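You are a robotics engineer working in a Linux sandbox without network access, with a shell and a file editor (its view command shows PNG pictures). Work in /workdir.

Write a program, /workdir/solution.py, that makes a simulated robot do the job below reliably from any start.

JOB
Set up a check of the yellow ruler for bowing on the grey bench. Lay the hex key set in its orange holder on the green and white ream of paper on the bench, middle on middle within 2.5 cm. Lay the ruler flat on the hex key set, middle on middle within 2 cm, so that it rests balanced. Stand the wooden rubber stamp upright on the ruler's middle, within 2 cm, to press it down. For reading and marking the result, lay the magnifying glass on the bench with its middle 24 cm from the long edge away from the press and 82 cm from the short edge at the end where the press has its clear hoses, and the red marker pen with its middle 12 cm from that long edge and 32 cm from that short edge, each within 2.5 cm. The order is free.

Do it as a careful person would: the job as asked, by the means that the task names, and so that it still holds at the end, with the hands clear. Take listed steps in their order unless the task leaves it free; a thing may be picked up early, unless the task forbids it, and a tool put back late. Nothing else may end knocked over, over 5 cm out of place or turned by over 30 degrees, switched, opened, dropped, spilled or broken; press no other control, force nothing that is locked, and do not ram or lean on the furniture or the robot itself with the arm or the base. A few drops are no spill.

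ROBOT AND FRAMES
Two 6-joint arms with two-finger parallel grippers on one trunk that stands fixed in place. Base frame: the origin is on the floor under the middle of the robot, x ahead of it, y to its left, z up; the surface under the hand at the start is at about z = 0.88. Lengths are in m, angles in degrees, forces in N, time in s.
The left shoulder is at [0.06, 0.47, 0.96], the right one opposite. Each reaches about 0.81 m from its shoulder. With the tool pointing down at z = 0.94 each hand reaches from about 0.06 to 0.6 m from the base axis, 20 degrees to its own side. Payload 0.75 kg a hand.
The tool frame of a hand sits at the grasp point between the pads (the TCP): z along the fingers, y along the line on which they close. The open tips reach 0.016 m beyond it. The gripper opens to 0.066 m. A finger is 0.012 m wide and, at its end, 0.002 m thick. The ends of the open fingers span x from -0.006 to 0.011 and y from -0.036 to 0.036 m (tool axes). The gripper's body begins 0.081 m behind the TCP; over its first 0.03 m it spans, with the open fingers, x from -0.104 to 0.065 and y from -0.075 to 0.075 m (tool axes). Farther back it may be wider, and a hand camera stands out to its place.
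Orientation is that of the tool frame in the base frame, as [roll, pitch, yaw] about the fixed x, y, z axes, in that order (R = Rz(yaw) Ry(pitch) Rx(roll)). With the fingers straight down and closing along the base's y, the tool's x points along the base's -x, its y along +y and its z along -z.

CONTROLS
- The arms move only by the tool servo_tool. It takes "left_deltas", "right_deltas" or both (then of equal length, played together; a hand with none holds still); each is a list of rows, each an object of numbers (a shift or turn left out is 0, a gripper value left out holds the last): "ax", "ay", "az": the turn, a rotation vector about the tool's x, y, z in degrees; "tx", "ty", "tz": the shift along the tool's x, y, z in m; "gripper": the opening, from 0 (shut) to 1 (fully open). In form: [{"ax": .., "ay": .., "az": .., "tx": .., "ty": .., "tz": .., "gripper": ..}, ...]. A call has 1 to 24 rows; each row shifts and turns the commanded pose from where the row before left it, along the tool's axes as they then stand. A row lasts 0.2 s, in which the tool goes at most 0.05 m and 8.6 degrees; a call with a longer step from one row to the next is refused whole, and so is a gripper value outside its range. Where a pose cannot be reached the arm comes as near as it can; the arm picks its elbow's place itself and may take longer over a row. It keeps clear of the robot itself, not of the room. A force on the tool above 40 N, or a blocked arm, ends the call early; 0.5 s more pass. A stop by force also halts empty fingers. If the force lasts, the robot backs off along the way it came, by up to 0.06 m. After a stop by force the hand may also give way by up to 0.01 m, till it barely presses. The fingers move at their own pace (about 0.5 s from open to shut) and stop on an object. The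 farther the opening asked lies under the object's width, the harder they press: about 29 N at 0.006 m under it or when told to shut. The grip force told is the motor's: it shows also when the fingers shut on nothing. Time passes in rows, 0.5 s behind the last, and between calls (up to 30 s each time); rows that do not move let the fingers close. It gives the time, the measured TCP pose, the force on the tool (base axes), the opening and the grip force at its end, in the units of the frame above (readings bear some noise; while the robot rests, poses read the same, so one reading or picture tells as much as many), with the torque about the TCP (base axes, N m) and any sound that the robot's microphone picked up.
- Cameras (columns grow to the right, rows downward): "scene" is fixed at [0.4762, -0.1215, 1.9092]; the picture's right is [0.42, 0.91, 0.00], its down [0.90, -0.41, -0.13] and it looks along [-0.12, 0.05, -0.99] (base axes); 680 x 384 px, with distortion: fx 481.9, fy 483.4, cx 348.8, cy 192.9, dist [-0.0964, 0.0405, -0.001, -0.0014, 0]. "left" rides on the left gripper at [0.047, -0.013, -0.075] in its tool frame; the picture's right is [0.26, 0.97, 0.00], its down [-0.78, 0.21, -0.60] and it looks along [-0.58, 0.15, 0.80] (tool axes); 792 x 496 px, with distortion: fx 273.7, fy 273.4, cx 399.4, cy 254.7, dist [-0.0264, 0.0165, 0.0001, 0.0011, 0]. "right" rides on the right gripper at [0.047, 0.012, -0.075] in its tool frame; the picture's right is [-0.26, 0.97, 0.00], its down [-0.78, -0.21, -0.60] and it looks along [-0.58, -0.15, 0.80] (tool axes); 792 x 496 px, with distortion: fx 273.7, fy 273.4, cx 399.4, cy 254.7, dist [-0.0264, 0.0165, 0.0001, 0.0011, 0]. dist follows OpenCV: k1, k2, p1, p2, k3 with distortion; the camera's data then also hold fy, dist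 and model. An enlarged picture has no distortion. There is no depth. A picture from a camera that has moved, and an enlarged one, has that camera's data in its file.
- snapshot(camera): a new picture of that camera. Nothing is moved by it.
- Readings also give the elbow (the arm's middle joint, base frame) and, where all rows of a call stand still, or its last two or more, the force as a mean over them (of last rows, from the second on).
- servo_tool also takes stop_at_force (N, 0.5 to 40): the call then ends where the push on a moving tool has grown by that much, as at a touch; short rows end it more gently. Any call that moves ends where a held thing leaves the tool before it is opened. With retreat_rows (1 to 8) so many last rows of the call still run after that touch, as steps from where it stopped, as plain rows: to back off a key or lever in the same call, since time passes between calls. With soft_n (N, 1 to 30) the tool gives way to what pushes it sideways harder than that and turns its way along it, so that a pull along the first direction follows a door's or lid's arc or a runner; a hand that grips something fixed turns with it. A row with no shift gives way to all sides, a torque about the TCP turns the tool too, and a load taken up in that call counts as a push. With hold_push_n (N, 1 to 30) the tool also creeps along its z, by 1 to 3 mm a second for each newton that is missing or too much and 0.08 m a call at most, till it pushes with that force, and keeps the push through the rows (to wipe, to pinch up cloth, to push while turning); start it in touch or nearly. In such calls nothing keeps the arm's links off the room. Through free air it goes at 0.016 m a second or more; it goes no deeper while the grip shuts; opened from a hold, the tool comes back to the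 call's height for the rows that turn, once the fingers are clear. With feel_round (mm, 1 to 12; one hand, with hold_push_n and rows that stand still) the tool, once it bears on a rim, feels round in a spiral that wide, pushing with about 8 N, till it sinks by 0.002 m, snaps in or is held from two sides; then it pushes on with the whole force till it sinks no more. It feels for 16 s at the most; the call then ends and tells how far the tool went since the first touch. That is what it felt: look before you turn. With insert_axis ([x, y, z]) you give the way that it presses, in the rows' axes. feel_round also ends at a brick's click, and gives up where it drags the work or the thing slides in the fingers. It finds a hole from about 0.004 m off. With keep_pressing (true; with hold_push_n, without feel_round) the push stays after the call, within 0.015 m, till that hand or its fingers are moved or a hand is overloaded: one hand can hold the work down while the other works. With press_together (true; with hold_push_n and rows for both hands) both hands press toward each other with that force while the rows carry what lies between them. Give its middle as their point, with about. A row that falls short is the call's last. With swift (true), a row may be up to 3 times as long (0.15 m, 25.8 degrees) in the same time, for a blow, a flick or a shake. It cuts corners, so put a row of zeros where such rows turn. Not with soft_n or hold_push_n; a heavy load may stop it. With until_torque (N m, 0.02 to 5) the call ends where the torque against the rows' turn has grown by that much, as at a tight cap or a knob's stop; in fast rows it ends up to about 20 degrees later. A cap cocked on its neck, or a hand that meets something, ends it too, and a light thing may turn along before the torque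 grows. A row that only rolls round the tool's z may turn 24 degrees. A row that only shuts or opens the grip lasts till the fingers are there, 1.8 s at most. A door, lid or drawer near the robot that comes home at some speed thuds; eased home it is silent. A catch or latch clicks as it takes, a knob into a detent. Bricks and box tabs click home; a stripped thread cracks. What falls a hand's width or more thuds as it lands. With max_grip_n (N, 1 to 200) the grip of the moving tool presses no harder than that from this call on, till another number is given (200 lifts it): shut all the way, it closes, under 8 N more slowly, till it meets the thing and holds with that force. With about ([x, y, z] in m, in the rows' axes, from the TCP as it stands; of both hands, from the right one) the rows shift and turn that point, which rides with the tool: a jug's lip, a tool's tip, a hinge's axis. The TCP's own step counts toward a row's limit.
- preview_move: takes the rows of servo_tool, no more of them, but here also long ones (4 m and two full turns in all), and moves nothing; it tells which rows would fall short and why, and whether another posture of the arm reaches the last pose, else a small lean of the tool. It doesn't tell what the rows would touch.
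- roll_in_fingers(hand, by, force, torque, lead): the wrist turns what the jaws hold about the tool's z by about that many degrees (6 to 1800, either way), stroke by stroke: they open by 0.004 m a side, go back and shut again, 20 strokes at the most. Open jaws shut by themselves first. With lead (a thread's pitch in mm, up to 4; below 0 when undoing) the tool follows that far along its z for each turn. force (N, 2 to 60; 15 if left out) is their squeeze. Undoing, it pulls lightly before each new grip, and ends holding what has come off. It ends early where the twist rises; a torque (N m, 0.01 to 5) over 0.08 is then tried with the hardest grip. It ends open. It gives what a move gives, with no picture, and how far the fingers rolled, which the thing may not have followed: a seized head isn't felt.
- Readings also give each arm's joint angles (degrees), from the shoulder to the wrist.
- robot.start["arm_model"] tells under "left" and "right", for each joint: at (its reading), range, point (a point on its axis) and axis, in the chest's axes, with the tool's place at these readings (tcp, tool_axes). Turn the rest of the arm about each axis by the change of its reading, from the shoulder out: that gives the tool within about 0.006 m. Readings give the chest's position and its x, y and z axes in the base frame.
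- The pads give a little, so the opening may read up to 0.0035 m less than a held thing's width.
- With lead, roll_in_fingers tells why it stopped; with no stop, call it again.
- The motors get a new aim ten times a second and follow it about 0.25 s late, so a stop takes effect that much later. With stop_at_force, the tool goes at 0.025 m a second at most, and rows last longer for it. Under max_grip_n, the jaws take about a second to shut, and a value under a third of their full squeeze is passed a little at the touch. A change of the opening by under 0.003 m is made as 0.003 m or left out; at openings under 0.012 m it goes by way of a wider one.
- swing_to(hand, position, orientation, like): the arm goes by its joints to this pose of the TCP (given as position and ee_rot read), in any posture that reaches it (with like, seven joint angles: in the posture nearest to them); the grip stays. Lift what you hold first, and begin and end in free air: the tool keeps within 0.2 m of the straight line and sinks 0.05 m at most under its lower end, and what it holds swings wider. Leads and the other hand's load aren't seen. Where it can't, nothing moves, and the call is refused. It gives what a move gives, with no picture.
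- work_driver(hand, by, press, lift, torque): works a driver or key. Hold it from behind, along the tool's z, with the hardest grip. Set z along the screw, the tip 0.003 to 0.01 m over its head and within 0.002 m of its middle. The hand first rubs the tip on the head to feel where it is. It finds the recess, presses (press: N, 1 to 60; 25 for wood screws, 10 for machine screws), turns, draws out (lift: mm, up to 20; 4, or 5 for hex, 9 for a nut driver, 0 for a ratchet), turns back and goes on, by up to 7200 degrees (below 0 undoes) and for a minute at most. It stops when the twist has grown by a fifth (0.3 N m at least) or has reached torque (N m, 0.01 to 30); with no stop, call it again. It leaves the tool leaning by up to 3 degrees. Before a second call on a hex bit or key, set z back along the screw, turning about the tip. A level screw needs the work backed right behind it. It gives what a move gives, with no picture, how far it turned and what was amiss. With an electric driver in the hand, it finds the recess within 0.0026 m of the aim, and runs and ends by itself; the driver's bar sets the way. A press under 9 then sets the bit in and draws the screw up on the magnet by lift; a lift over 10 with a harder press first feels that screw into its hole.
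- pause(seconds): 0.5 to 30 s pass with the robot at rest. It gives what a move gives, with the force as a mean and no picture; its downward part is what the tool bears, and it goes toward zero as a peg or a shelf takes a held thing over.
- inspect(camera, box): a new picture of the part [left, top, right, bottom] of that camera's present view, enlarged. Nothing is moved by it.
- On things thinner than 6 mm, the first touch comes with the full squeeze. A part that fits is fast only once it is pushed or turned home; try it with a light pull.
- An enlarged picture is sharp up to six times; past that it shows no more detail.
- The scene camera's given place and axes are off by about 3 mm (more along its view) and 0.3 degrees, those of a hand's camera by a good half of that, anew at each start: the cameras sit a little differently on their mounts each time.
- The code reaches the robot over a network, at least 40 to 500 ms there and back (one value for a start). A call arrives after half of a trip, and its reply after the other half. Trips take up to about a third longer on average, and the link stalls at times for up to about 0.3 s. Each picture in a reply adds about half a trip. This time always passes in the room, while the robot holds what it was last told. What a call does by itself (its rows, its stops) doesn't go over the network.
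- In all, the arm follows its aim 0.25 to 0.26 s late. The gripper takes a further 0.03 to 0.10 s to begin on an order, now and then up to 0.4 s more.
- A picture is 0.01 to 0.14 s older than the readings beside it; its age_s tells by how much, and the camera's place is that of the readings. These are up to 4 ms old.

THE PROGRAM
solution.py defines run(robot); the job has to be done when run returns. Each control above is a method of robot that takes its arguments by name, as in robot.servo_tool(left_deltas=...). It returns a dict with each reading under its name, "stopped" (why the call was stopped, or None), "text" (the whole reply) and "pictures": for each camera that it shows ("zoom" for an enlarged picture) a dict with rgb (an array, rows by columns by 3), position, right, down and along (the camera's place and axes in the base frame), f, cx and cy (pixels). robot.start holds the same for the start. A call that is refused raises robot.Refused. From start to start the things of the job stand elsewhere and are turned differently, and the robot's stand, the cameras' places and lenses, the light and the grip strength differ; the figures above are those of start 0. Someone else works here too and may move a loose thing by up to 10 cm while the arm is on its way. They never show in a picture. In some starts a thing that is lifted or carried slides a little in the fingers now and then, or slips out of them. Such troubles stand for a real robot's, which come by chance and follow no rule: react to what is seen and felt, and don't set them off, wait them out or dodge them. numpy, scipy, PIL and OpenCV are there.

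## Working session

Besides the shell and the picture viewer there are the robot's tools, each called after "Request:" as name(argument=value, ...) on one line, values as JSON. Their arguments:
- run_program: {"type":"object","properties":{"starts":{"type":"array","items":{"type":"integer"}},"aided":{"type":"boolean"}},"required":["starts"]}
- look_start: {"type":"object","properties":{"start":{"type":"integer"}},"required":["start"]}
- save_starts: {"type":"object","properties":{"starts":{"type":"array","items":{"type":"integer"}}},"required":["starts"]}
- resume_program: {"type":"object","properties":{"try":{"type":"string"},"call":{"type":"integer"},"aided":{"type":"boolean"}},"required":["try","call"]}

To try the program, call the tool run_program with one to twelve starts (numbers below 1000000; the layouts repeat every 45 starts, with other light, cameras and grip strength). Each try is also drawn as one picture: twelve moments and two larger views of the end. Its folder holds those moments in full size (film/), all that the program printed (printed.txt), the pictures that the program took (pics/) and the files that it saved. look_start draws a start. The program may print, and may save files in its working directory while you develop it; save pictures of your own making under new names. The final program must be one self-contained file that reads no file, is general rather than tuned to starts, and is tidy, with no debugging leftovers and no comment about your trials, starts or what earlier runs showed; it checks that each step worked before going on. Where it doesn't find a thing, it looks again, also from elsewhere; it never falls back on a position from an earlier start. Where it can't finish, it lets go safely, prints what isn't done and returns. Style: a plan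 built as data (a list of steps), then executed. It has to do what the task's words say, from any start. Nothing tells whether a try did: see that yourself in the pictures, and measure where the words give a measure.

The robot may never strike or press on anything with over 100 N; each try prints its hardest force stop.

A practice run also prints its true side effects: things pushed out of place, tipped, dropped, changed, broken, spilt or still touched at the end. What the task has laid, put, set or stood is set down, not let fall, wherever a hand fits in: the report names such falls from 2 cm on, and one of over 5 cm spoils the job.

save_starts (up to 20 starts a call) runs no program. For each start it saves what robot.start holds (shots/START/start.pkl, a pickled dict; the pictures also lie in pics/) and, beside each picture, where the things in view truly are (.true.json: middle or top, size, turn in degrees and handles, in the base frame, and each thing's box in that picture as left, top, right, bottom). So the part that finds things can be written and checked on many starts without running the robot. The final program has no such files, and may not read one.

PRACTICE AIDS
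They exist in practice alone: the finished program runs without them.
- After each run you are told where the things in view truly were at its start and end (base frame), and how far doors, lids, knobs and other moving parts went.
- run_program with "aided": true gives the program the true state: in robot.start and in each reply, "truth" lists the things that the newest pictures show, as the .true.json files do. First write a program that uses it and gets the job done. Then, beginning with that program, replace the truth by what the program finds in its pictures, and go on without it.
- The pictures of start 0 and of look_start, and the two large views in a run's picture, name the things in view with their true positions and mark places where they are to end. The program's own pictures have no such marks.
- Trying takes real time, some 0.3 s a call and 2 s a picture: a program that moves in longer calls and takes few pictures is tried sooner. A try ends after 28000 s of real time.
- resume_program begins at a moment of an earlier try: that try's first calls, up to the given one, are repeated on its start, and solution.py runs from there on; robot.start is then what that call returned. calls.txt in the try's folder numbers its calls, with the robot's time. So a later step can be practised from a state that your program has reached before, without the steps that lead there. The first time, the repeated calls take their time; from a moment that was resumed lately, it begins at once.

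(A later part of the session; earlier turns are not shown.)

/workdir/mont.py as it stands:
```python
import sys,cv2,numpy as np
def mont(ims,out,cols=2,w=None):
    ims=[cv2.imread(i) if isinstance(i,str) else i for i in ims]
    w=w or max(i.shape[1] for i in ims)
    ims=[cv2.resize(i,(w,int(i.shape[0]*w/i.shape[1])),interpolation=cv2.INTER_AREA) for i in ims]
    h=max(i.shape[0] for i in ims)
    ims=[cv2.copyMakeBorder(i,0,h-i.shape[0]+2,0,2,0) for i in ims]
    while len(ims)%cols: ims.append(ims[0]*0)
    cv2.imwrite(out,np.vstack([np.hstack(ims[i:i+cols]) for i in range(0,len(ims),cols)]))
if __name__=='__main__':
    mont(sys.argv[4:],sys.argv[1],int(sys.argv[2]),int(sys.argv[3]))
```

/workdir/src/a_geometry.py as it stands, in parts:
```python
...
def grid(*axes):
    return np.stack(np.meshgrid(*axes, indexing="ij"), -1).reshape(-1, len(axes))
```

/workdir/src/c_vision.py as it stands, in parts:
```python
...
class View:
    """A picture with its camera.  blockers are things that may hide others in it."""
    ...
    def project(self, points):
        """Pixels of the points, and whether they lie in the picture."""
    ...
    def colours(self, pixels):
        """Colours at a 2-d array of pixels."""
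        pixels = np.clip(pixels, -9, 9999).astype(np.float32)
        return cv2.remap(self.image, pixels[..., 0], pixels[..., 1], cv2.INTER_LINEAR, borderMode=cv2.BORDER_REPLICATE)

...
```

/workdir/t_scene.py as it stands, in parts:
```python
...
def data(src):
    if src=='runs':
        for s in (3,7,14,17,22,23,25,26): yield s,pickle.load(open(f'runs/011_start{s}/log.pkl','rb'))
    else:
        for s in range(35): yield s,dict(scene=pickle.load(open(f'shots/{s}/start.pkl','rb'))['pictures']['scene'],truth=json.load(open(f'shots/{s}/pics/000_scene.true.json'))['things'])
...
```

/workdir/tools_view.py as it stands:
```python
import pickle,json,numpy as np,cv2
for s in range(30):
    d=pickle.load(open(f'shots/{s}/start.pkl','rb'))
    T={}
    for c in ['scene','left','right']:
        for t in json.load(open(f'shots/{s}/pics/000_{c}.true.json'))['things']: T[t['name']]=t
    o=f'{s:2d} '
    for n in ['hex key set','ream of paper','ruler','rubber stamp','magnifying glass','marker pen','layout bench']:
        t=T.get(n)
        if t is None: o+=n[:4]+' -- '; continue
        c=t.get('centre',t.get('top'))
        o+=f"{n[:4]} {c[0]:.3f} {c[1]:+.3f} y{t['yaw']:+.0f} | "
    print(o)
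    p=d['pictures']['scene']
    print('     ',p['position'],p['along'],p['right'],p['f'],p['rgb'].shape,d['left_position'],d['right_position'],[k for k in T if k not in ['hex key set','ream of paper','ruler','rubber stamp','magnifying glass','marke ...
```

```bash
cd /workdir && cat cal2.py body.py; python3 tools_view.py | head -50; python3 t_scene.py runs
```

```text
from lib import *
import pickle,kin
res=pickle.load(open('cal.pkl','rb'))
U=np.r_[[1e3]*3,[1/DEG]*3]
def grav(h,q):
    p,R,J,pt=kin.fk(h,q,True); e,w=pt[2],pt[3]; s=pt[0]
    ms=[(0.8,(s+e)/2,2),(0.8,(e+w)/2,3),(0.9,w+R[:,2]*.08,6)]
    return np.array([sum(J[3:,j]@np.cross(c-pt[j],[0,0,-9.81*m]) for m,c,k in ms if j<k) for j in range(6)])
def cols(o,kind):
    J=o['J']; h=o['hand']; p,R=kin.fk(h,o['q']); C=[J]
    tau=J.T@np.r_[o['r'][h+'_force'],o['r'][h+'_torque']]
    if 'b' in kind: C.append(np.eye(6)[:,:3])
    if 't' in kind: C.append(np.block([[R,np.zeros((3,3))],[np.zeros((3,3)),R]]))
    if 'g' in kind: C.append((J*grav(h,o['q']))[:,[1,2,3,4]])
    if 's' in kind: C.append((J*np.tanh(grav(h,o['q'])/.05))[:,[3,4]])
    if 'f' in kind: C.append(J*tau)
    if 'q' in kind: C.append(J*(o['q']-[0,.3,1.3,0,1.5,0]))
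    return np.hstack(C)
for kind in ():
    R=[];P=[]
    for s,out in res.items():
        for h in ('right','left'):
            O=[o for o in out if o['hand']==h and o['sd'][:3].max()<.002 and o['ag']>.7*o['n']]
            W=np.r_[[1/.0012]*3,[1/.003]*3]
            A=np.vstack([cols(o,kind)*W[:,None] for o in O]); y=np.concatenate([o['e']*W for o in O])
            x=np.linalg.solve(A.T@A+np.eye(A.shape[1])/.05**2,A.T@y)
            R.append(((y-A@x).reshape(-1,6)/W*U)); P.append((s,h[0],len(O),x))
    print(kind,np.vstack(R).std(0),np.abs(np.vstack(R)).max(0))
    if kind in('tg',):
        for s,h,n,x in P: print('   ',s,h,n,(x[:6]/DEG).round(1),(x[6:12]*U).round(1),(x[12:]/DEG).round(2))
for s,out in res.items():
    for h in ('right','left'):
        O=[o for o in out if o['hand']==h]; o_=''; rows=[]
        for a,o in zip(O,O[1:]):
            c=kin.ik(h,*o['r']['cmd']); d=c-kin.ik(h,*a['r']['cmd'])
            if abs(d).max()<1e-6: continue
            rows.append((d/DEG,(c-o['q'])/DEG,grav(h,o['q'])))
        D,lag,G=map(np.array,zip(*rows))
        for j in range(6):
            m=(abs(D[:,j])>4)&(abs(lag).max(1)<5)
            A=np.c_[np.sign(D[m,j]),G[m,j]]; x=np.linalg.lstsq(A,lag[m,j],rcond=None)[0]
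            o_+=f"| {x[0]:+.2f} {x[1]:+.2f} r{(lag[m,j]-A@x).std():.2f} "
        print(s,h[0],o_)
        if s==5 and h=='right':
            for r in rows: print(r[0].round(0),r[1].round(1),r[2].round(1)[1:5])
import pickle
def proj(p,X):
    d=np.array(X)-p['position']; z=d@p['along']; x=d@p['right']/z; y=d@p['down']/z
    k=p['dist']; r2=x*x+y*y; g=1+k[0]*r2+k[1]*r2*r2
    return p['cx']+p['f']*x*g, p['cy']+p['fy']*y*g
def run(robot):
    park=lambda h: robot.swing_to(hand=h,position=[0.10,0.28 if h=='left' else -0.28,1.12],orientation=eul(tool(-70 if h=='left' else 70,0)))
    park('left'); park('right')
    r=robot.snapshot(camera='scene'); p=r['pictures']['scene']; D=dict(scene=p,truth=r['truth'],zoom=[],hand=[])
    T={t['name']:t for t in r['truth']}
    for n in ('ream of paper','hex key set','ruler','rubber stamp','magnifying glass','marker pen'):
        u,v=proj(p,T[n]['centre']); w=p['f']*(T[n]['size'][0]*.6+.05)/(p['position'][2]-.88)
        D['zoom'].append((n,robot.inspect(camera='scene',box=[int(max(0,u-w)),int(max(0,v-w)),int(min(680,u+w)),int(min(384,v+w))])['pictures']['zoom']))
    for h,sg in (('left',1),('right',-1)):
        robot.swing_to(hand=h,position=[0.33,0.15*sg,1.10],orientation=eul(tool(-25*sg,-10)))
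        r=robot.pause(seconds=.5); r=dict(r); r['pic']=robot.snapshot(camera=h)['pictures'][h]; r['hand']=h; D['hand'].append(r)
        park(h)
    pickle.dump(D,open('log.pkl','wb'))
 0 hex  0.459 +0.183 y+180 | ream 0.520 +0.040 y+180 | rule 0.381 -0.101 y+180 | rubb 0.512 -0.202 y+180 | magn 0.383 -0.420 y+180 | mark 0.460 +0.276 y+180 | layo 0.620 -0.280 y+180 | 
      [ 0.4762 -0.1215  1.9092] [-0.1192  0.0544 -0.9914] [0.4151 0.9098 0.    ] 481.9 (384, 680, 3) [0.2767, 0.0863, 1.0804] [0.3127, -0.1667, 1.0592] []
 1 hex  0.353 +0.247 y-180 | ream 0.520 +0.040 y+180 | rule 0.373 -0.159 y-180 | rubb 0.440 -0.241 y-180 | magn 0.375 -0.386 y-180 | mark 0.465 +0.388 y-180 | layo 0.620 -0.280 y-180 | 
      [0.4668 0.0996 2.2961] [-0.0833 -0.0363 -0.9959] [-0.3998  0.9166  0.    ] 481.9 (384, 680, 3) [0.2841, 0.0612, 1.0583] [0.3588, -0.2155, 1.059] ['finished work tray', 'gold flower proof card']
 2 hex  0.441 +0.220 y-180 | ream 0.505 -0.040 y+171 | rule 0.366 -0.258 y-180 | rubb 0.532 -0.205 y-180 | magn 0.367 -0.450 y-180 | mark 0.447 +0.316 y-180 | layo 0.620 -0.330 y-180 | 
      [ 0.5048 -0.1172  1.9378] [-0.1895  0.0583 -0.9802] [0.2941 0.9558 0.    ] 459.7 (384, 680, 3) [0.2891, 0.0244, 1.0577] [0.2902, -0.204, 1.1395] []
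 3 hex  0.492 +0.140 y+180 | ream 0.520 -0.060 y+180 | rule 0.390 -0.206 y+180 | rubb 0.381 -0.280 y+180 | magn 0.436 -0.487 y+180 | mark 0.391 +0.341 y+180 | layo 0.620 -0.380 y+180 | 
      [0.583  0.249  2.0735] [-0.1655 -0.2525 -0.9533] [-0.8365  0.548   0.    ] 421.5 (384, 680, 3) [0.3759, 0.6539, 1.0746] [0.2852, -0.2104, 1.1163] []
 4 hex  0.311 +0.083 y+180 | ream 0.470 -0.060 y+180 | rule 0.328 -0.204 y+180 | rubb 0.394 -0.253 y+180 | magn 0.320 -0.472 y+180 | mark 0.397 +0.269 y+180 | layo 0.570 -0.380 y+180 | 
      [0.3876 0.2155 1.8742] [-0.1036 -0.2617 -0.9596] [-0.9298  0.368   0.    ] 350.2 (384, 680, 3) [0.29, 0.0122, 1.0579] [0.3565, -0.2983, 1.0605] ['blank blue card', 'finished work tray', 'gold flower proof card']
 5 hex  0.303 +0.177 y+180 | ream 0.505 -0.049 y-180 | rule 0.318 -0.200 y+180 | rubb 0.478 -0.246 y+180 | magn 0.377 -0.420 y+180 | mark 0.340 +0.323 y+180 | layo 0.570 -0.380 y+180 | 
      [ 0.6037 -0.2075  1.8832] [-0.3497  0.1683 -0.9216] [0.4336 0.9011 0.    ] 380.5 (384, 680, 3) [0.2883, 0.0325, 1.0576] [0.3363, -0.2491, 1.0603] ['blank blue card', 'finished work tray', 'gold flower proof card']
 6 hex  0.455 +0.260 y-180 | ream 0.470 +0.040 y+180 | rule 0.337 -0.150 y-180 | rubb 0.537 -0.170 y-180 | magn 0.388 -0.296 y-180 | mark 0.338 +0.316 y-180 | layo 0.570 -0.280 y-180 | 
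      [0.5327 0.007  1.8427] [-0.2244 -0.0424 -0.9736] [-0.1858  0.9826  0.    ] 381.4 (384, 680, 3) [0.2758, 0.0897, 1.0588] [0.3226, -0.1462, 1.0601] ['blank blue card']
 7 hex  0.444 +0.134 y-180 | ream 0.455 -0.030 y+178 | rule 0.329 -0.175 y-180 | rubb 0.468 -0.241 y-180 | magn 0.367 -0.484 y-180 | mark 0.420 +0.290 y-180 | layo 0.570 -0.330 y-180 | 
      [ 0.3065 -0.0155  2.0973] [-0.0144 -0.0374 -0.9992] [-0.9999  0.      0.0144] 367.8 (384, 680, 3) [0.3783, 0.6466, 1.0459] [0.3738, -0.2514, 1.06] ['finished work tray', 'gold flower proof card']
 8 hex  0.419 +0.210 y+180 | ream 0.520 +0.040 y+180 | rule 0.387 -0.153 y+180 | rubb 0.488 -0.241 y+180 | magn 0.337 -0.441 y+180 | mark 0.404 +0.425 y+180 | layo 0.620 -0.280 y+180 | 
      [ 0.2357 -0.0725  1.9841] [ 0.1366  0.0558 -0.9891] [ 0.3779 -0.9258  0.    ] 479.4 (384, 680, 3) [0.2783, 0.083, 1.0872] [0.3095, -0.1724, 1.0598] []
 9 hex  0.480 +0.141 y+180 | ream 0.520 -0.010 y+180 | rule 0.461 -0.218 y+180 | rubb 0.351 -0.376 y+180 | magn 0.427 -0.458 y+180 | mark 0.442 +0.204 y+180 | layo 0.620 -0.330 y+180 | 
      [ 0.58   -0.0412  1.9822] [-0.2012 -0.092  -0.9752] [-0.4157  0.9095  0.    ] 378.9 (384, 680, 3) [0.3959, 0.4708, 1.0371] [0.2854, -0.3059, 1.149] ['blank blue card']
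10 hex  0.398 +0.314 y+180 | ream 0.422 +0.110 y-176 | rule 0.401 -0.050 y+180 | rubb 0.434 -0.279 y+180 | magn 0.423 -0.411 y+180 | mark 0.379 +0.494 y+180 | layo 0.620 -0.180 y+180 | 
      [ 0.6161 -0.0392  2.3229] [-0.212   0.0557 -0.9757] [0.2542 0.9672 0.    ] 481.9 (384, 680, 3) [0.3546, 0.2213, 1.0595] [0.2755, -0.0913, 1.059] ['blank blue card']
11 hex  0.425 +0.136 y+180 | ream 0.425 -0.027 y-171 | rule 0.351 -0.206 y+180 | rubb 0.317 -0.259 y+180 | magn 0.333 -0.511 y+180 | mark 0.351 +0.225 y+180 | layo 0.570 -0.330 y+180 | 
      [ 0.8215 -0.2061  2.195 ] [-0.3912  0.0258 -0.92  ] [0.0658 0.9978 0.    ] 481.9 (384, 680, 3) [0.29, 0.009, 1.0567] [0.3668, -0.3914, 1.1249] ['finished work tray', 'gold flower proof card', 'blank blue card']
12 hex  0.417 +0.187 y-180 | ream 0.553 -0.032 y+114 | rule 0.314 -0.196 y-180 | rubb 0.437 -0.283 y-180 | magn 0.378 -0.395 y-180 | mark 0.388 +0.229 y-180 | layo 0.570 -0.330 y-180 | 
      [0.5761 0.0938 1.8818] [-0.2346 -0.0862 -0.9683] [-0.3448  0.9387  0.    ] 327.7 (384, 680, 3) [0.2825, 0.0674, 1.0587] [0.3142, -0.2769, 1.1601] ['blank blue card']
13 hex  0.277 +0.213 y+180 | ream 0.592 +0.097 y-178 | rule 0.321 -0.124 y+180 | rubb 0.364 -0.195 y+180 | magn 0.376 -0.388 y+180 | mark 0.388 +0.388 y+180 | layo 0.570 -0.230 y+180 | 
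      [ 0.7774 -0.2768  2.2016] [-0.3537  0.2331 -0.9059] [0.5503 0.835  0.    ] 481.9 (384, 680, 3) [0.2776, 0.0847, 1.0588] [0.2703, -0.1051, 1.0827] ['blank blue card']
14 hex  0.448 +0.179 y+180 | ream 0.537 -0.030 y-91 | rule 0.366 -0.204 y+180 | rubb 0.622 -0.280 y+180 | magn 0.373 -0.454 y+180 | mark 0.404 +0.290 y+180 | layo 0.620 -0.330 y+180 | 
      [0.3301 0.2945 2.0705] [ 0.0367 -0.3082 -0.9506] [-0.993  -0.1181  0.    ] 417.9 (384, 680, 3) [0.3755, 0.6525, 1.0441] [0.4038, -0.3114, 1.0819] ['finished work tray', 'gold flower proof card']
15 hex  0.309 +0.235 y-180 | ream 0.470 -0.010 y+180 | rule 0.410 -0.171 y-180 | rubb 0.356 -0.278 y-180 | magn 0.341 -0.395 y-180 | mark 0.424 +0.287 y-180 | layo 0.570 -0.330 y-180 | 
      [ 0.6396 -0.0382  1.9008] [-0.3162 -0.02   -0.9485] [-0.0631  0.998   0.    ] 427.4 (384, 680, 3) [0.2849, 0.0556, 1.058] [0.2888, -0.2059, 1.1278] ['blank blue card']
16 hex  0.387 +0.099 y-180 | ream 0.397 -0.051 y-177 | rule 0.400 -0.241 y-180 | rubb 0.529 -0.300 y-180 | magn 0.331 -0.437 y-180 | mark 0.427 +0.355 y-180 | layo 0.570 -0.380 y-180 | 
      [ 0.6591 -0.0642  1.9031] [-0.362  -0.0104 -0.9321] [-0.0288  0.9996  0.    ] 481.9 (384, 680, 3) [0.2902, 0.0134, 1.0571] [0.3468, -0.3031, 1.0977] ['blank blue card', 'finished work tray', 'gold flower proof card']
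17 hex  0.311 +0.158 y-180 | ream 0.592 -0.003 y+73 | rule 0.318 -0.288 y-180 | rubb 0.454 -0.244 y-180 | magn 0.354 -0.392 y-180 | mark 0.362 +0.367 y-180 | layo 0.570 -0.330 y-180 | 
      [0.5727 0.2547 1.8873] [-0.2678 -0.2352 -0.9343] [-0.6599  0.7513  0.    ] 300.5 (384, 680, 3) [0.285, 0.0535, 1.0578] [0.3311, -0.2554, 1.0603] ['blank blue card', 'finished work tray', 'gold flower proof card']
18 hex  0.377 +0.300 y+180 | ream 0.525 +0.055 y-3 | rule 0.379 -0.089 y+180 | rubb 0.327 -0.197 y+180 | magn 0.327 -0.446 y+180 | mark 0.309 +0.367 y+180 | layo 0.570 -0.280 y+180 | 
      [0.5179 0.0541 1.9578] [-0.1246 -0.048  -0.991 ] [-0.3596  0.9331  0.    ] 409.5 (384, 680, 3) [0.2812, 0.0725, 1.0842] [0.3125, -0.1665, 1.0599] ['blank blue card', 'finished work tray', 'gold flower proof card']
19 hex  0.342 +0.136 y+180 | ream 0.428 -0.079 y-12 | rule 0.376 -0.233 y+180 | rubb 0.369 -0.283 y+180 | magn 0.381 -0.459 y+180 | mark 0.421 +0.323 y+180 | layo 0.570 -0.330 y+180 | 
      [ 0.7375 -0.0175  2.2391] [-0.2982 -0.0399 -0.9537] [-0.1325  0.9912  0.    ] 481.9 (384, 680, 3) [0.2838, 0.0612, 1.0892] [0.3273, -0.2608, 1.1267] ['blank blue card', 'finished work tray', 'gold flower proof card']
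20 hex  0.292 +0.329 y-180 | ream 0.470 +0.190 y+180 | rule 0.438 -0.010 y-180 | rubb 0.386 -0.129 y-180 | magn 0.339 -0.315 y-180 | mark 0.441 +0.419 y-180 | layo 0.570 -0.130 y-180 | 
      [0.5933 0.2226 1.8881] [-0.2596 -0.106  -0.9599] [-0.3781  0.9257  0.    ] 397.7 (384, 680, 3) [0.3084, 0.1736, 1.0591] [0.282, -0.0686, 1.0827] ['blank blue card', 'finished work tray', 'gold flower proof card']
21 hex  0.355 +0.164 y-180 | ream 0.462 +0.001 y-176 | rule 0.425 -0.190 y-180 | rubb 0.357 -0.270 y-180 | magn 0.292 -0.349 y+180 | mark 0.296 +0.353 y-180 | layo 0.570 -0.330 y-180 | 
      [0.5381 0.2438 1.8701] [-0.2572 -0.2526 -0.9328] [-0.7006  0.7136  0.    ] 401.3 (384, 680, 3) [0.2883, 0.0334, 1.0582] [0.3779, -0.3145, 1.0833] ['finished work tray', 'gold flower proof card', 'blank blue card']
22 hex  0.426 +0.140 y+180 | ream 0.591 -0.102 y+84 | rule 0.313 -0.241 y+180 | rubb 0.419 -0.304 y+180 | magn 0.340 -0.570 y+180 | mark 0.397 +0.314 y+180 | layo 0.570 -0.380 y+180 | 
      [ 0.3469 -0.2446  2.0037] [ 0.0266  0.0792 -0.9965] [ 0.9479 -0.3185  0.    ] 318.4 (384, 680, 3) [0.2902, 0.0085, 1.0576] [0.3678, -0.3907, 1.0968] ['finished work tray', 'gold flower proof card', 'blank blue card']
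23 hex  0.516 +0.359 y+180 | ream 0.583 +0.191 y+176 | rule 0.535 -0.007 y+180 | rubb 0.635 -0.133 y+180 | magn 0.410 -0.424 y+180 | mark 0.422 +0.472 y+180 | layo 0.670 -0.230 y+180 | 
      [0.6842 0.1158 1.9951] [-0.1896 -0.0499 -0.9806] [-0.2543  0.9671  0.    ] 444.9 (384, 680, 3) [0.2621, 0.1242, 1.118] [0.2796, -0.0779, 1.1063] []
24 hex  0.397 +0.187 y-180 | ream 0.497 +0.021 y+179 | rule 0.401 -0.109 y-180 | rubb 0.477 -0.197 y-180 | magn 0.373 -0.358 y-180 | mark 0.386 +0.405 y-180 | layo 0.620 -0.280 y-180 | 
      [ 0.6599 -0.0702  2.0142] [-0.3066  0.0793 -0.9485] [0.2504 0.9681 0.    ] 481.9 (384, 680, 3) [0.3435, 0.6991, 1.0456] [0.3043, -0.181, 1.0913] []
 3 bias[ 3. -6.] goals[  -0. -121.][   2. -116.] rea:0,0,-0 hex:0,1,1 rul:-0,-0,-0 rub:130,415,-3 mag:0,-1,-1 mar:MISSING 12 8 2 5.7
 7 bias[-0.  1.] goals[1. 3.][-1.  3.] rea:0,0,0 hex:-1,2,1 rul:-0,0,0 rub:1,-1,-0 mag:2,-0,-0 mar:-1,1,0 8 8 1 5.5
14 bias[-2.  0.] goals[2. 0.][1. 1.] rea:0,0,-0 hex:-1,-1,-0 rul:1,-1,0 rub:-162,458,-20 mag:2,0,-0 mar:-2,-2,-0 8 8 2 5.4
17 bias[-3. -4.] goals[  -1. -119.][  -1. -112.] rea:0,0,-0 hex:1,1,0 rul:-0,-0,-0 rub:-124,396,-1 mag:1,-0,-1 mar:1,-0,-0 8 7 2 5.5
22 bias[-1.  3.] goals[   1. -117.][   1. -111.] rea:0,0,-0 hex:-0,-1,0 rul:0,-1,0 rub:1,-2,-0 mag:2,-2,-0 mar:-1,-2,-0 10 7 2 5.2
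23 bias[ 6. -7.] goals[   3. -119.][   3. -110.] rea:0,0,0 hex:-0,-1,-0 rul:-0,2,0 rub:-102,489,1 mag:5,4,-0 mar:1,-4,-0 11 8 2 5.5
25 bias[1. 9.] goals[-0.  3.][-1.  3.] rea:0,0,0 hex:0,2,-1 rul:-1,2,-0 rub:-0,2,1 mag:2,4,-0 mar:0,2,-1 9 4 1 5.7
26 bias[-0.  3.] goals[-1.  1.][-1.  1.] rea:0,0,-1 hex:1,0,-0 rul:-0,0,-0 rub:-1,-2,-0 mag:-0,-0,-0 mar:2,-1,-1 10 8 1 5.6
```

View /workdir/start0/pics/000_scene.png

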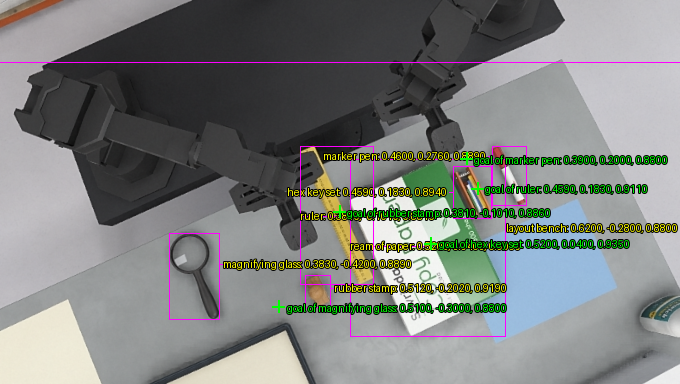

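```bash
cd /workdir && cat > t3.py <<'E'
from t_scene import *
ims=[]
for s,D in data('runs'):
    v=View(D['scene']); b=[t for t in D['truth'] if t['name']=='layout bench'][0]['top']
    px,ins=v.project(MAP); im=(v.colours(px)*ins[...,None])[::-1,::-1,::-1].astype('u1').copy()
    ims.append(im)
mont(ims,'pics/a.png',2)
E
python3 t3.py
```

```text
(no output)
```

View /workdir/pics/a.png

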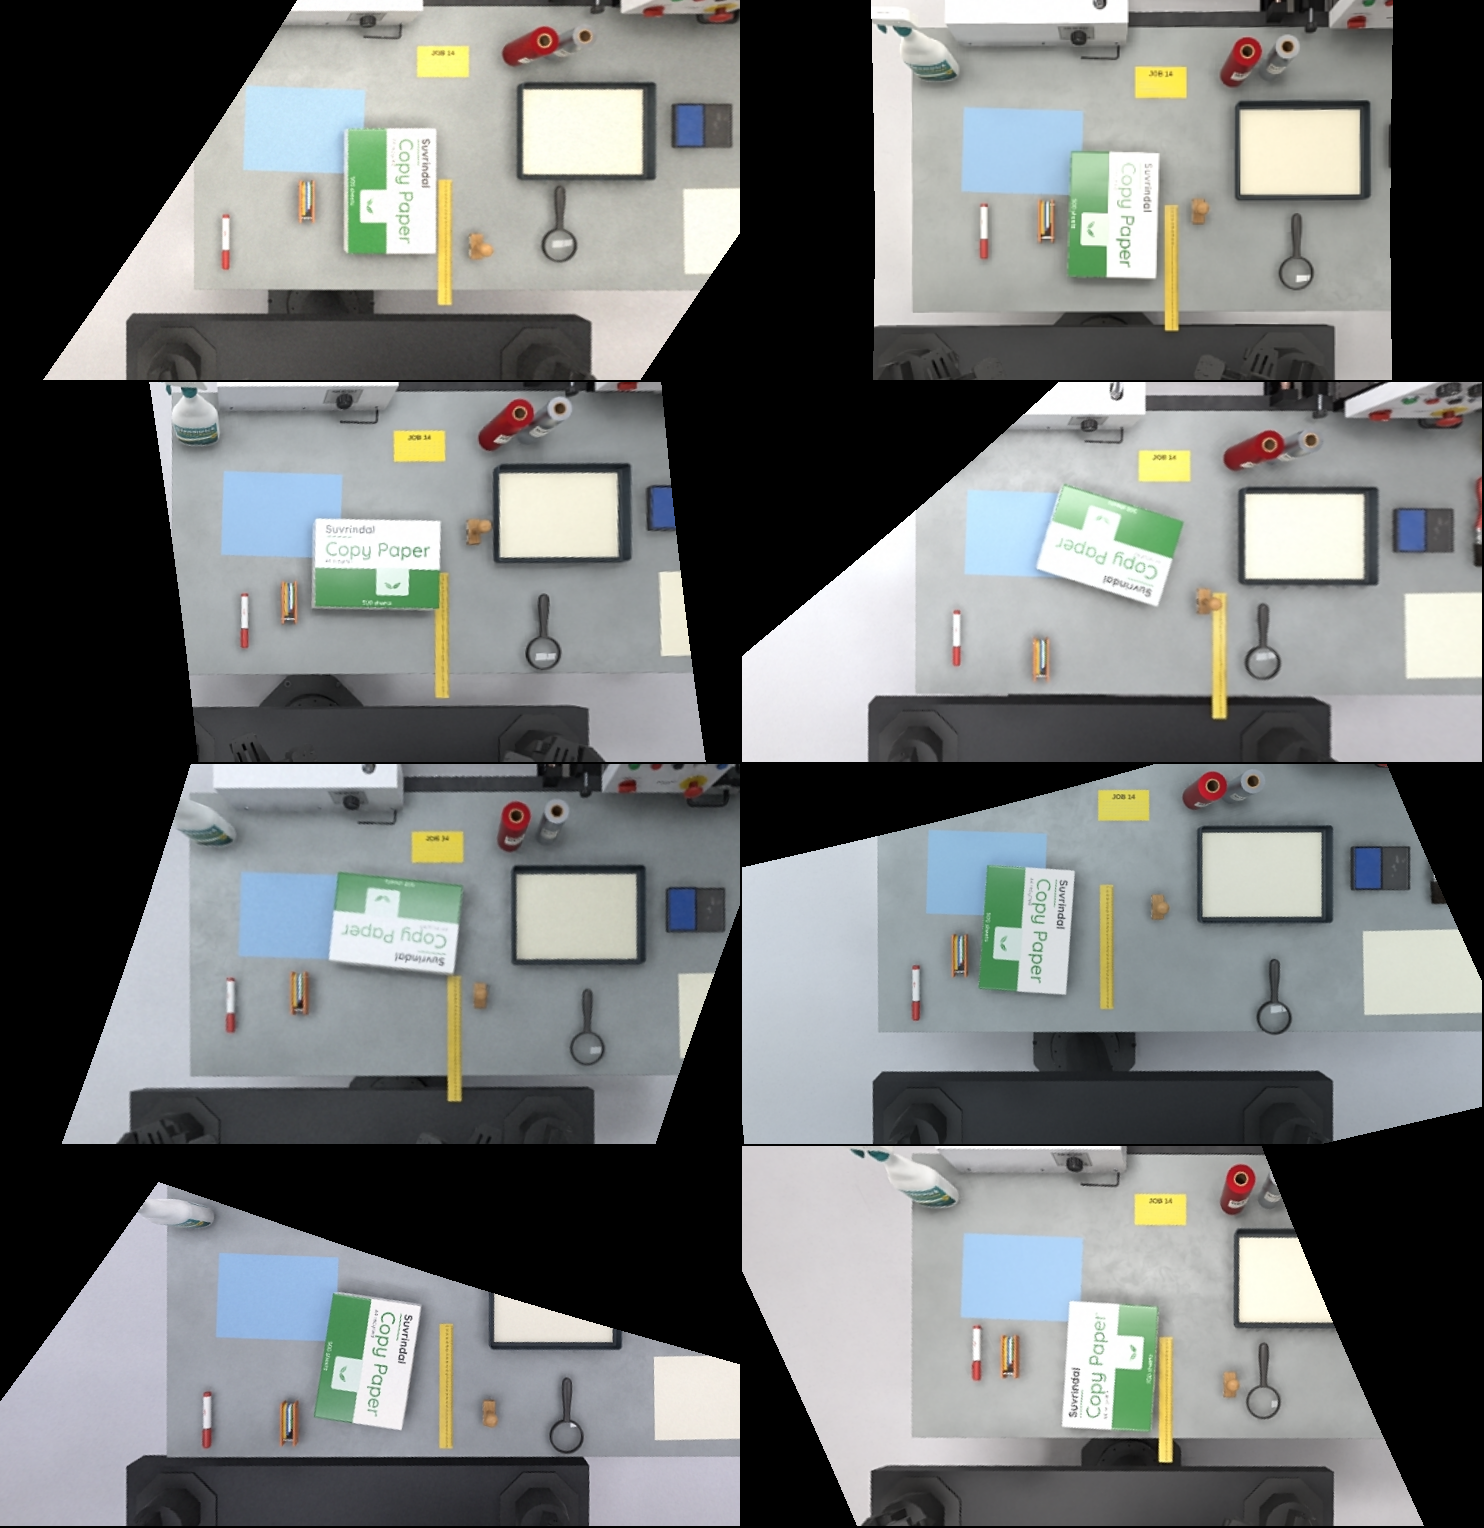

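```bash
cd /workdir && cat > t3.py <<'E'
from t_scene import *
ims=[]
for s,D in data('shots'):
    v=View(D['scene']); b=[t for t in D['truth'] if t['name']=='layout bench'][0]['top']
    nx,ly=b[0]-.35,b[1]+.8
    xs=np.arange(nx,nx+.7,.005); ys=np.arange(ly-1.6,ly,.005)
    a=v.project(grid(xs,[ly+.015],[.88]))[1]; c=v.project(grid([nx-.015],ys,[.88]))[1]
    print(s,'left %.2f'%(a.sum()*.005),(xs[a][[0,-1]]-nx).round(2) if a.any() else '','near %.2f'%(c.sum()*.005), (ly-ys[c][[-1,0]]).round(2) if c.any() else '',end=' | ')
    if s%2: print()
    px,ins=v.project(MAP); im=(v.colours(px)*ins[...,None])[::-1,::-1,::-1].astype('u1').copy()
    if s in (1,2,4,8,10,19,21,24): ims.append(im)
mont(ims,'pics/a.png',2)
E
python3 t3.py
```

```text
0 left 0.52 [0.   0.52] near 1.37 [0.01 1.37] | 1 left 0.47 [0.   0.47] near 1.60 [0.01 1.6 ] | 
2 left 0.66 [0.   0.65] near 1.36 [0.01 1.37] | 3 left 0.30 [0.  0.3] near 1.26 [0.01 1.26] | 
4 left 0.22 [0.   0.22] near 1.23 [0.01 1.23] | 5 left 0.70 [0.  0.7] near 1.43 [0.01 1.43] | 
6 left 0.47 [0.   0.46] near 1.60 [0.01 1.6 ] | 7 left 0.70 [0.  0.7] near 1.19 [0.01 1.19] | 
8 left 0.42 [0.   0.42] near 1.36 [0.01 1.37] | 9 left 0.39 [0.   0.39] near 1.60 [0.01 1.6 ] | 
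10 left 0.70 [0.  0.7] near 1.60 [0.  1.6] | 11 left 0.63 [0.   0.63] near 1.60 [0.01 1.6 ] | 
12 left 0.53 [0.   0.53] near 1.60 [0.01 1.6 ] | 13 left 0.70 [0.  0.7] near 1.58 [0.01 1.58] | 
14 left 0.25 [0.45 0.7 ] near 1.27 [0.05 1.31] | 15 left 0.50 [0.  0.5] near 1.50 [0.01 1.5 ] | 
16 left 0.45 [0.   0.44] near 1.34 [0.01 1.34] | 17 left 0.45 [0.   0.44] near 1.60 [0.01 1.6 ] | 
18 left 0.48 [0.   0.48] near 1.60 [0.01 1.6 ] | 19 left 0.56 [0.   0.56] near 1.60 [0.01 1.6 ] | 
20 left 0.38 [0.   0.38] near 1.60 [0.  1.6] | 21 left 0.20 [0.  0.2] near 1.42 [0.01 1.42] | 
22 left 0.70 [0.  0.7] near 1.21 [0.01 1.21] | 23 left 0.49 [0.   0.49] near 1.59 [0.01 1.59] | 
24 left 0.62 [0.   0.62] near 1.36 [0.01 1.37] | 25 left 0.69 [0.   0.68] near 1.47 [0.01 1.47] | 
26 left 0.70 [0.  0.7] near 1.18 [0.01 1.18] | 27 left 0.67 [0.   0.67] near 1.60 [0.01 1.6 ] | 
28 left 0.54 [0.   0.54] near 1.52 [0.01 1.52] | 29 left 0.48 [0.   0.48] near 1.60 [0.01 1.6 ] | 
30 left 0.29 [0.   0.28] near 1.56 [0.01 1.56] | 31 left 0.47 [0.   0.47] near 1.41 [0.01 1.41] | 
32 left 0.46 [0.   0.45] near 1.60 [0.01 1.6 ] | 33 left 0.70 [0.  0.7] near 1.59 [0.01 1.59] | 
34 left 0.46 [0.   0.46] near 1.52 [0.01 1.52] | 
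```

View /workdir/pics/a.png

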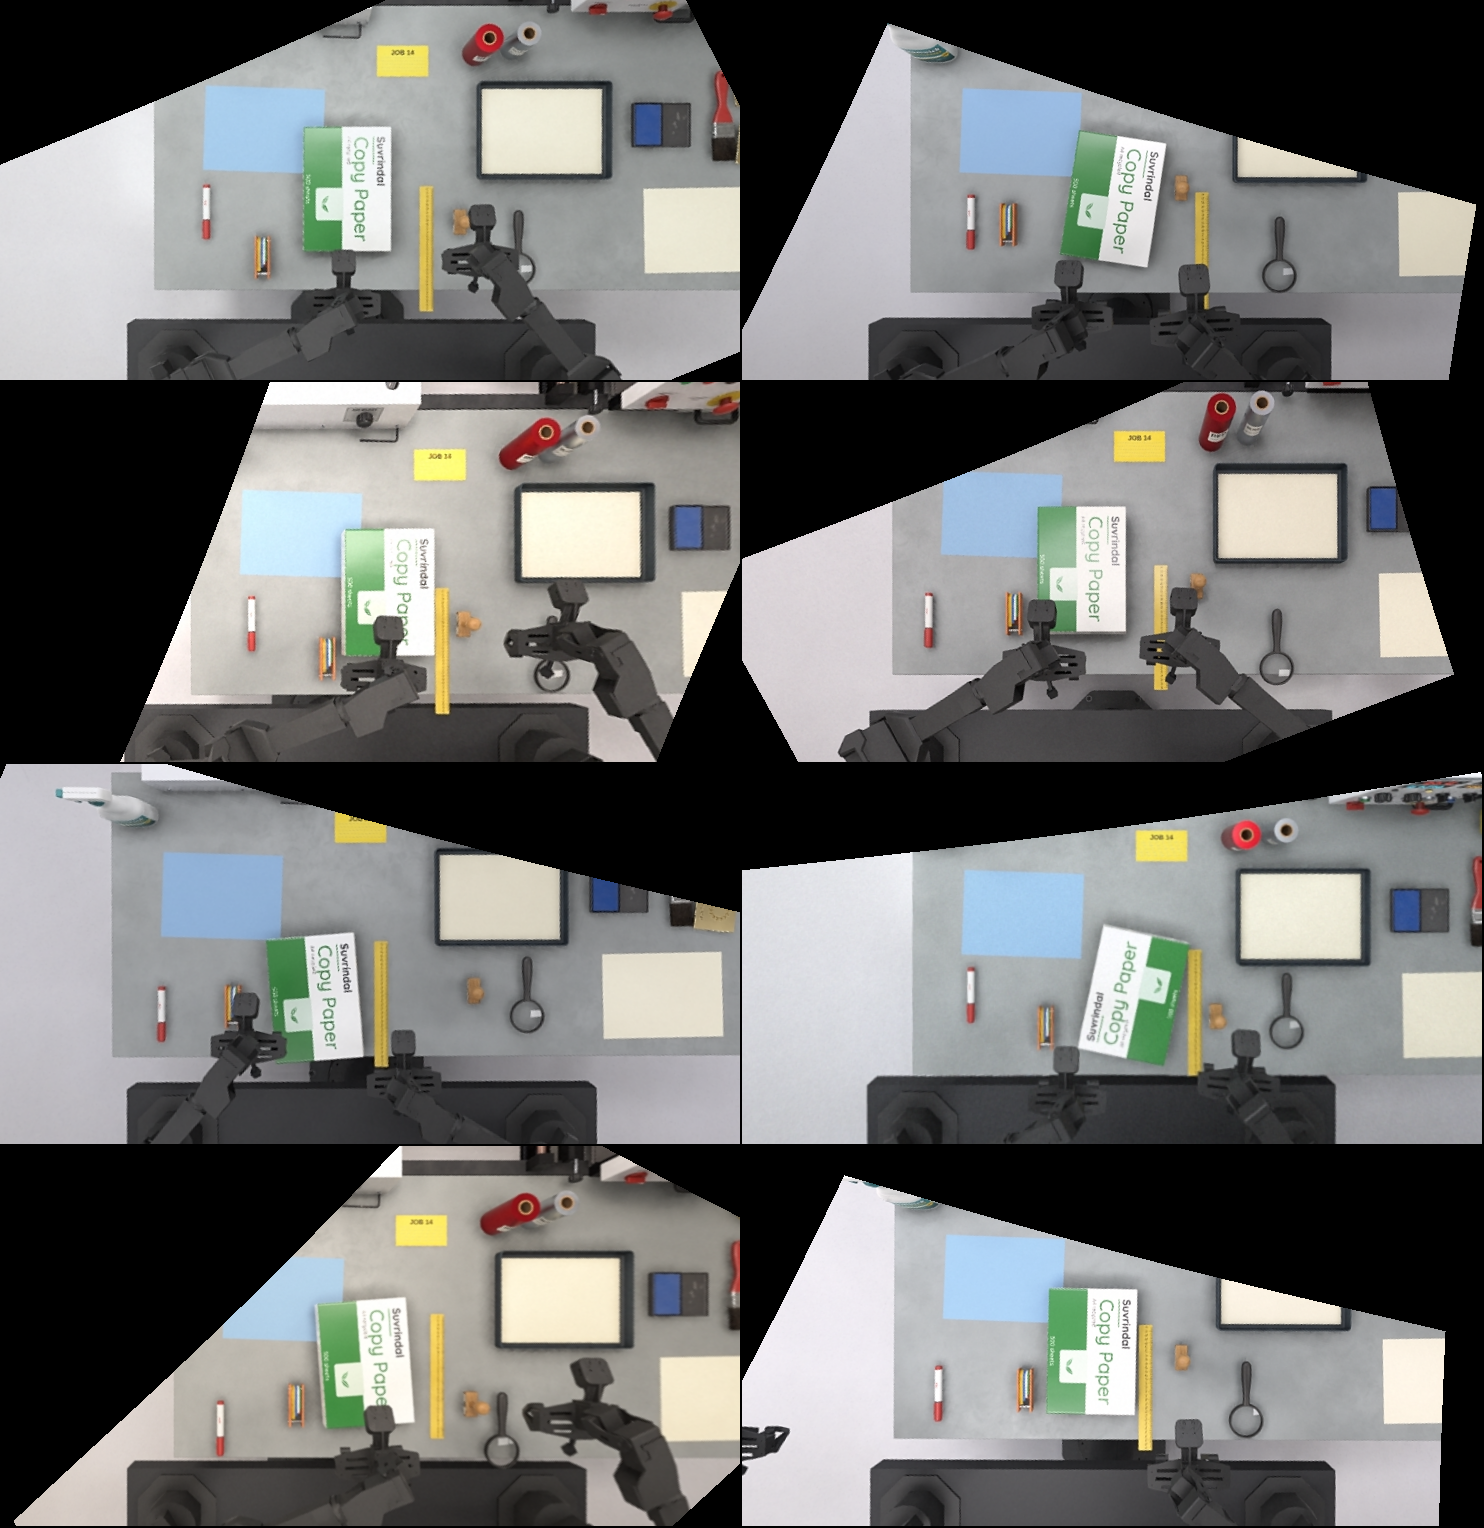

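```bash
cd /workdir && sed -e "s/^for kind in ():/for kind in ('tg',):/" cal2.py | sed -n '1,/print(.   .,s,h,n/p' > t4.py && python3 t4.py; python3 cal2.py | grep '|'
```

```text
tg [1.136 1.701 1.4   0.26  0.156 0.196] [2.943 4.568 3.8   0.861 0.43  0.605]
    0 r 23 [-1.6 -0.3 -1.8  3.7  1.7 -1.4] [-3.6 -1.3 -0.3 -0.1  0.1 -1.4] [ 0.04  0.43  0.2  -1.11]
    0 l 25 [ 1.1  0.8 -3.4 -2.7  2.   0.3] [-0.3  7.6 -3.   0.4  0.1  0.3] [-0.05  0.67  0.51 -1.61]
    5 r 15 [ 0.3 -1.2  1.5  0.4 -2.5  1.2] [ 0.2  4.6 -4.   0.   0.   1.2] [ 0.06 -0.15 -0.14 -0.71]
    5 l 26 [-0.4  0.4 -2.8  1.8  0.   0.5] [ 1.1 -1.7 -4.2 -0.2 -0.2  0.5] [ 0.01  0.67  0.02 -1.47]
    12 r 19 [ 0.4 -0.7  1.4  0.6 -2.2  0.8] [ 7.2 -0.3 -1.8 -0.1  0.5  0.8] [ 0.05 -0.39 -2.9  -0.04]
    12 l 23 [ 0.2 -0.6  2.8 -0.8 -1.5 -1. ] [ 4.9  2.5 -5.  -0.3  0.4 -1. ] [ 0.05 -0.69 -0.46  0.4 ]
0 r | +0.14 +0.00 r0.07 | +0.92 -0.19 r0.20 | +0.35 -0.04 r0.34 | +0.12 -1.16 r0.12 | +0.25 -0.97 r0.22 | +0.12 +0.00 r0.16 
0 l | +0.11 +0.00 r0.09 | +1.02 -0.21 r0.12 | +0.40 -0.05 r0.22 | +0.16 +0.24 r0.12 | +0.15 -1.15 r0.18 | +0.17 -0.00 r0.12 
5 r | +0.18 +0.00 r0.07 | +0.98 -0.19 r0.18 | +0.41 -0.07 r0.18 | +0.12 -1.27 r0.13 | +0.29 -0.31 r0.17 | +0.24 +0.00 r0.15 
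5 l | +0.09 +0.00 r0.08 | +0.96 -0.20 r0.08 | +0.31 -0.04 r0.15 | +0.12 -1.23 r0.15 | +0.08 -1.24 r0.16 | +0.22 -0.00 r0.13 
12 r | +0.20 +0.00 r0.08 | +0.90 -0.19 r0.15 | +0.43 -0.05 r0.16 | +0.22 -0.30 r0.10 | +0.32 -0.64 r0.17 | +0.25 -0.00 r0.16 
12 l | +0.13 +0.00 r0.06 | +1.00 -0.20 r0.10 | +0.35 -0.04 r0.13 | +0.20 -0.71 r0.15 | +0.13 -1.68 r0.12 | +0.25 -0.00 r0.16 
```

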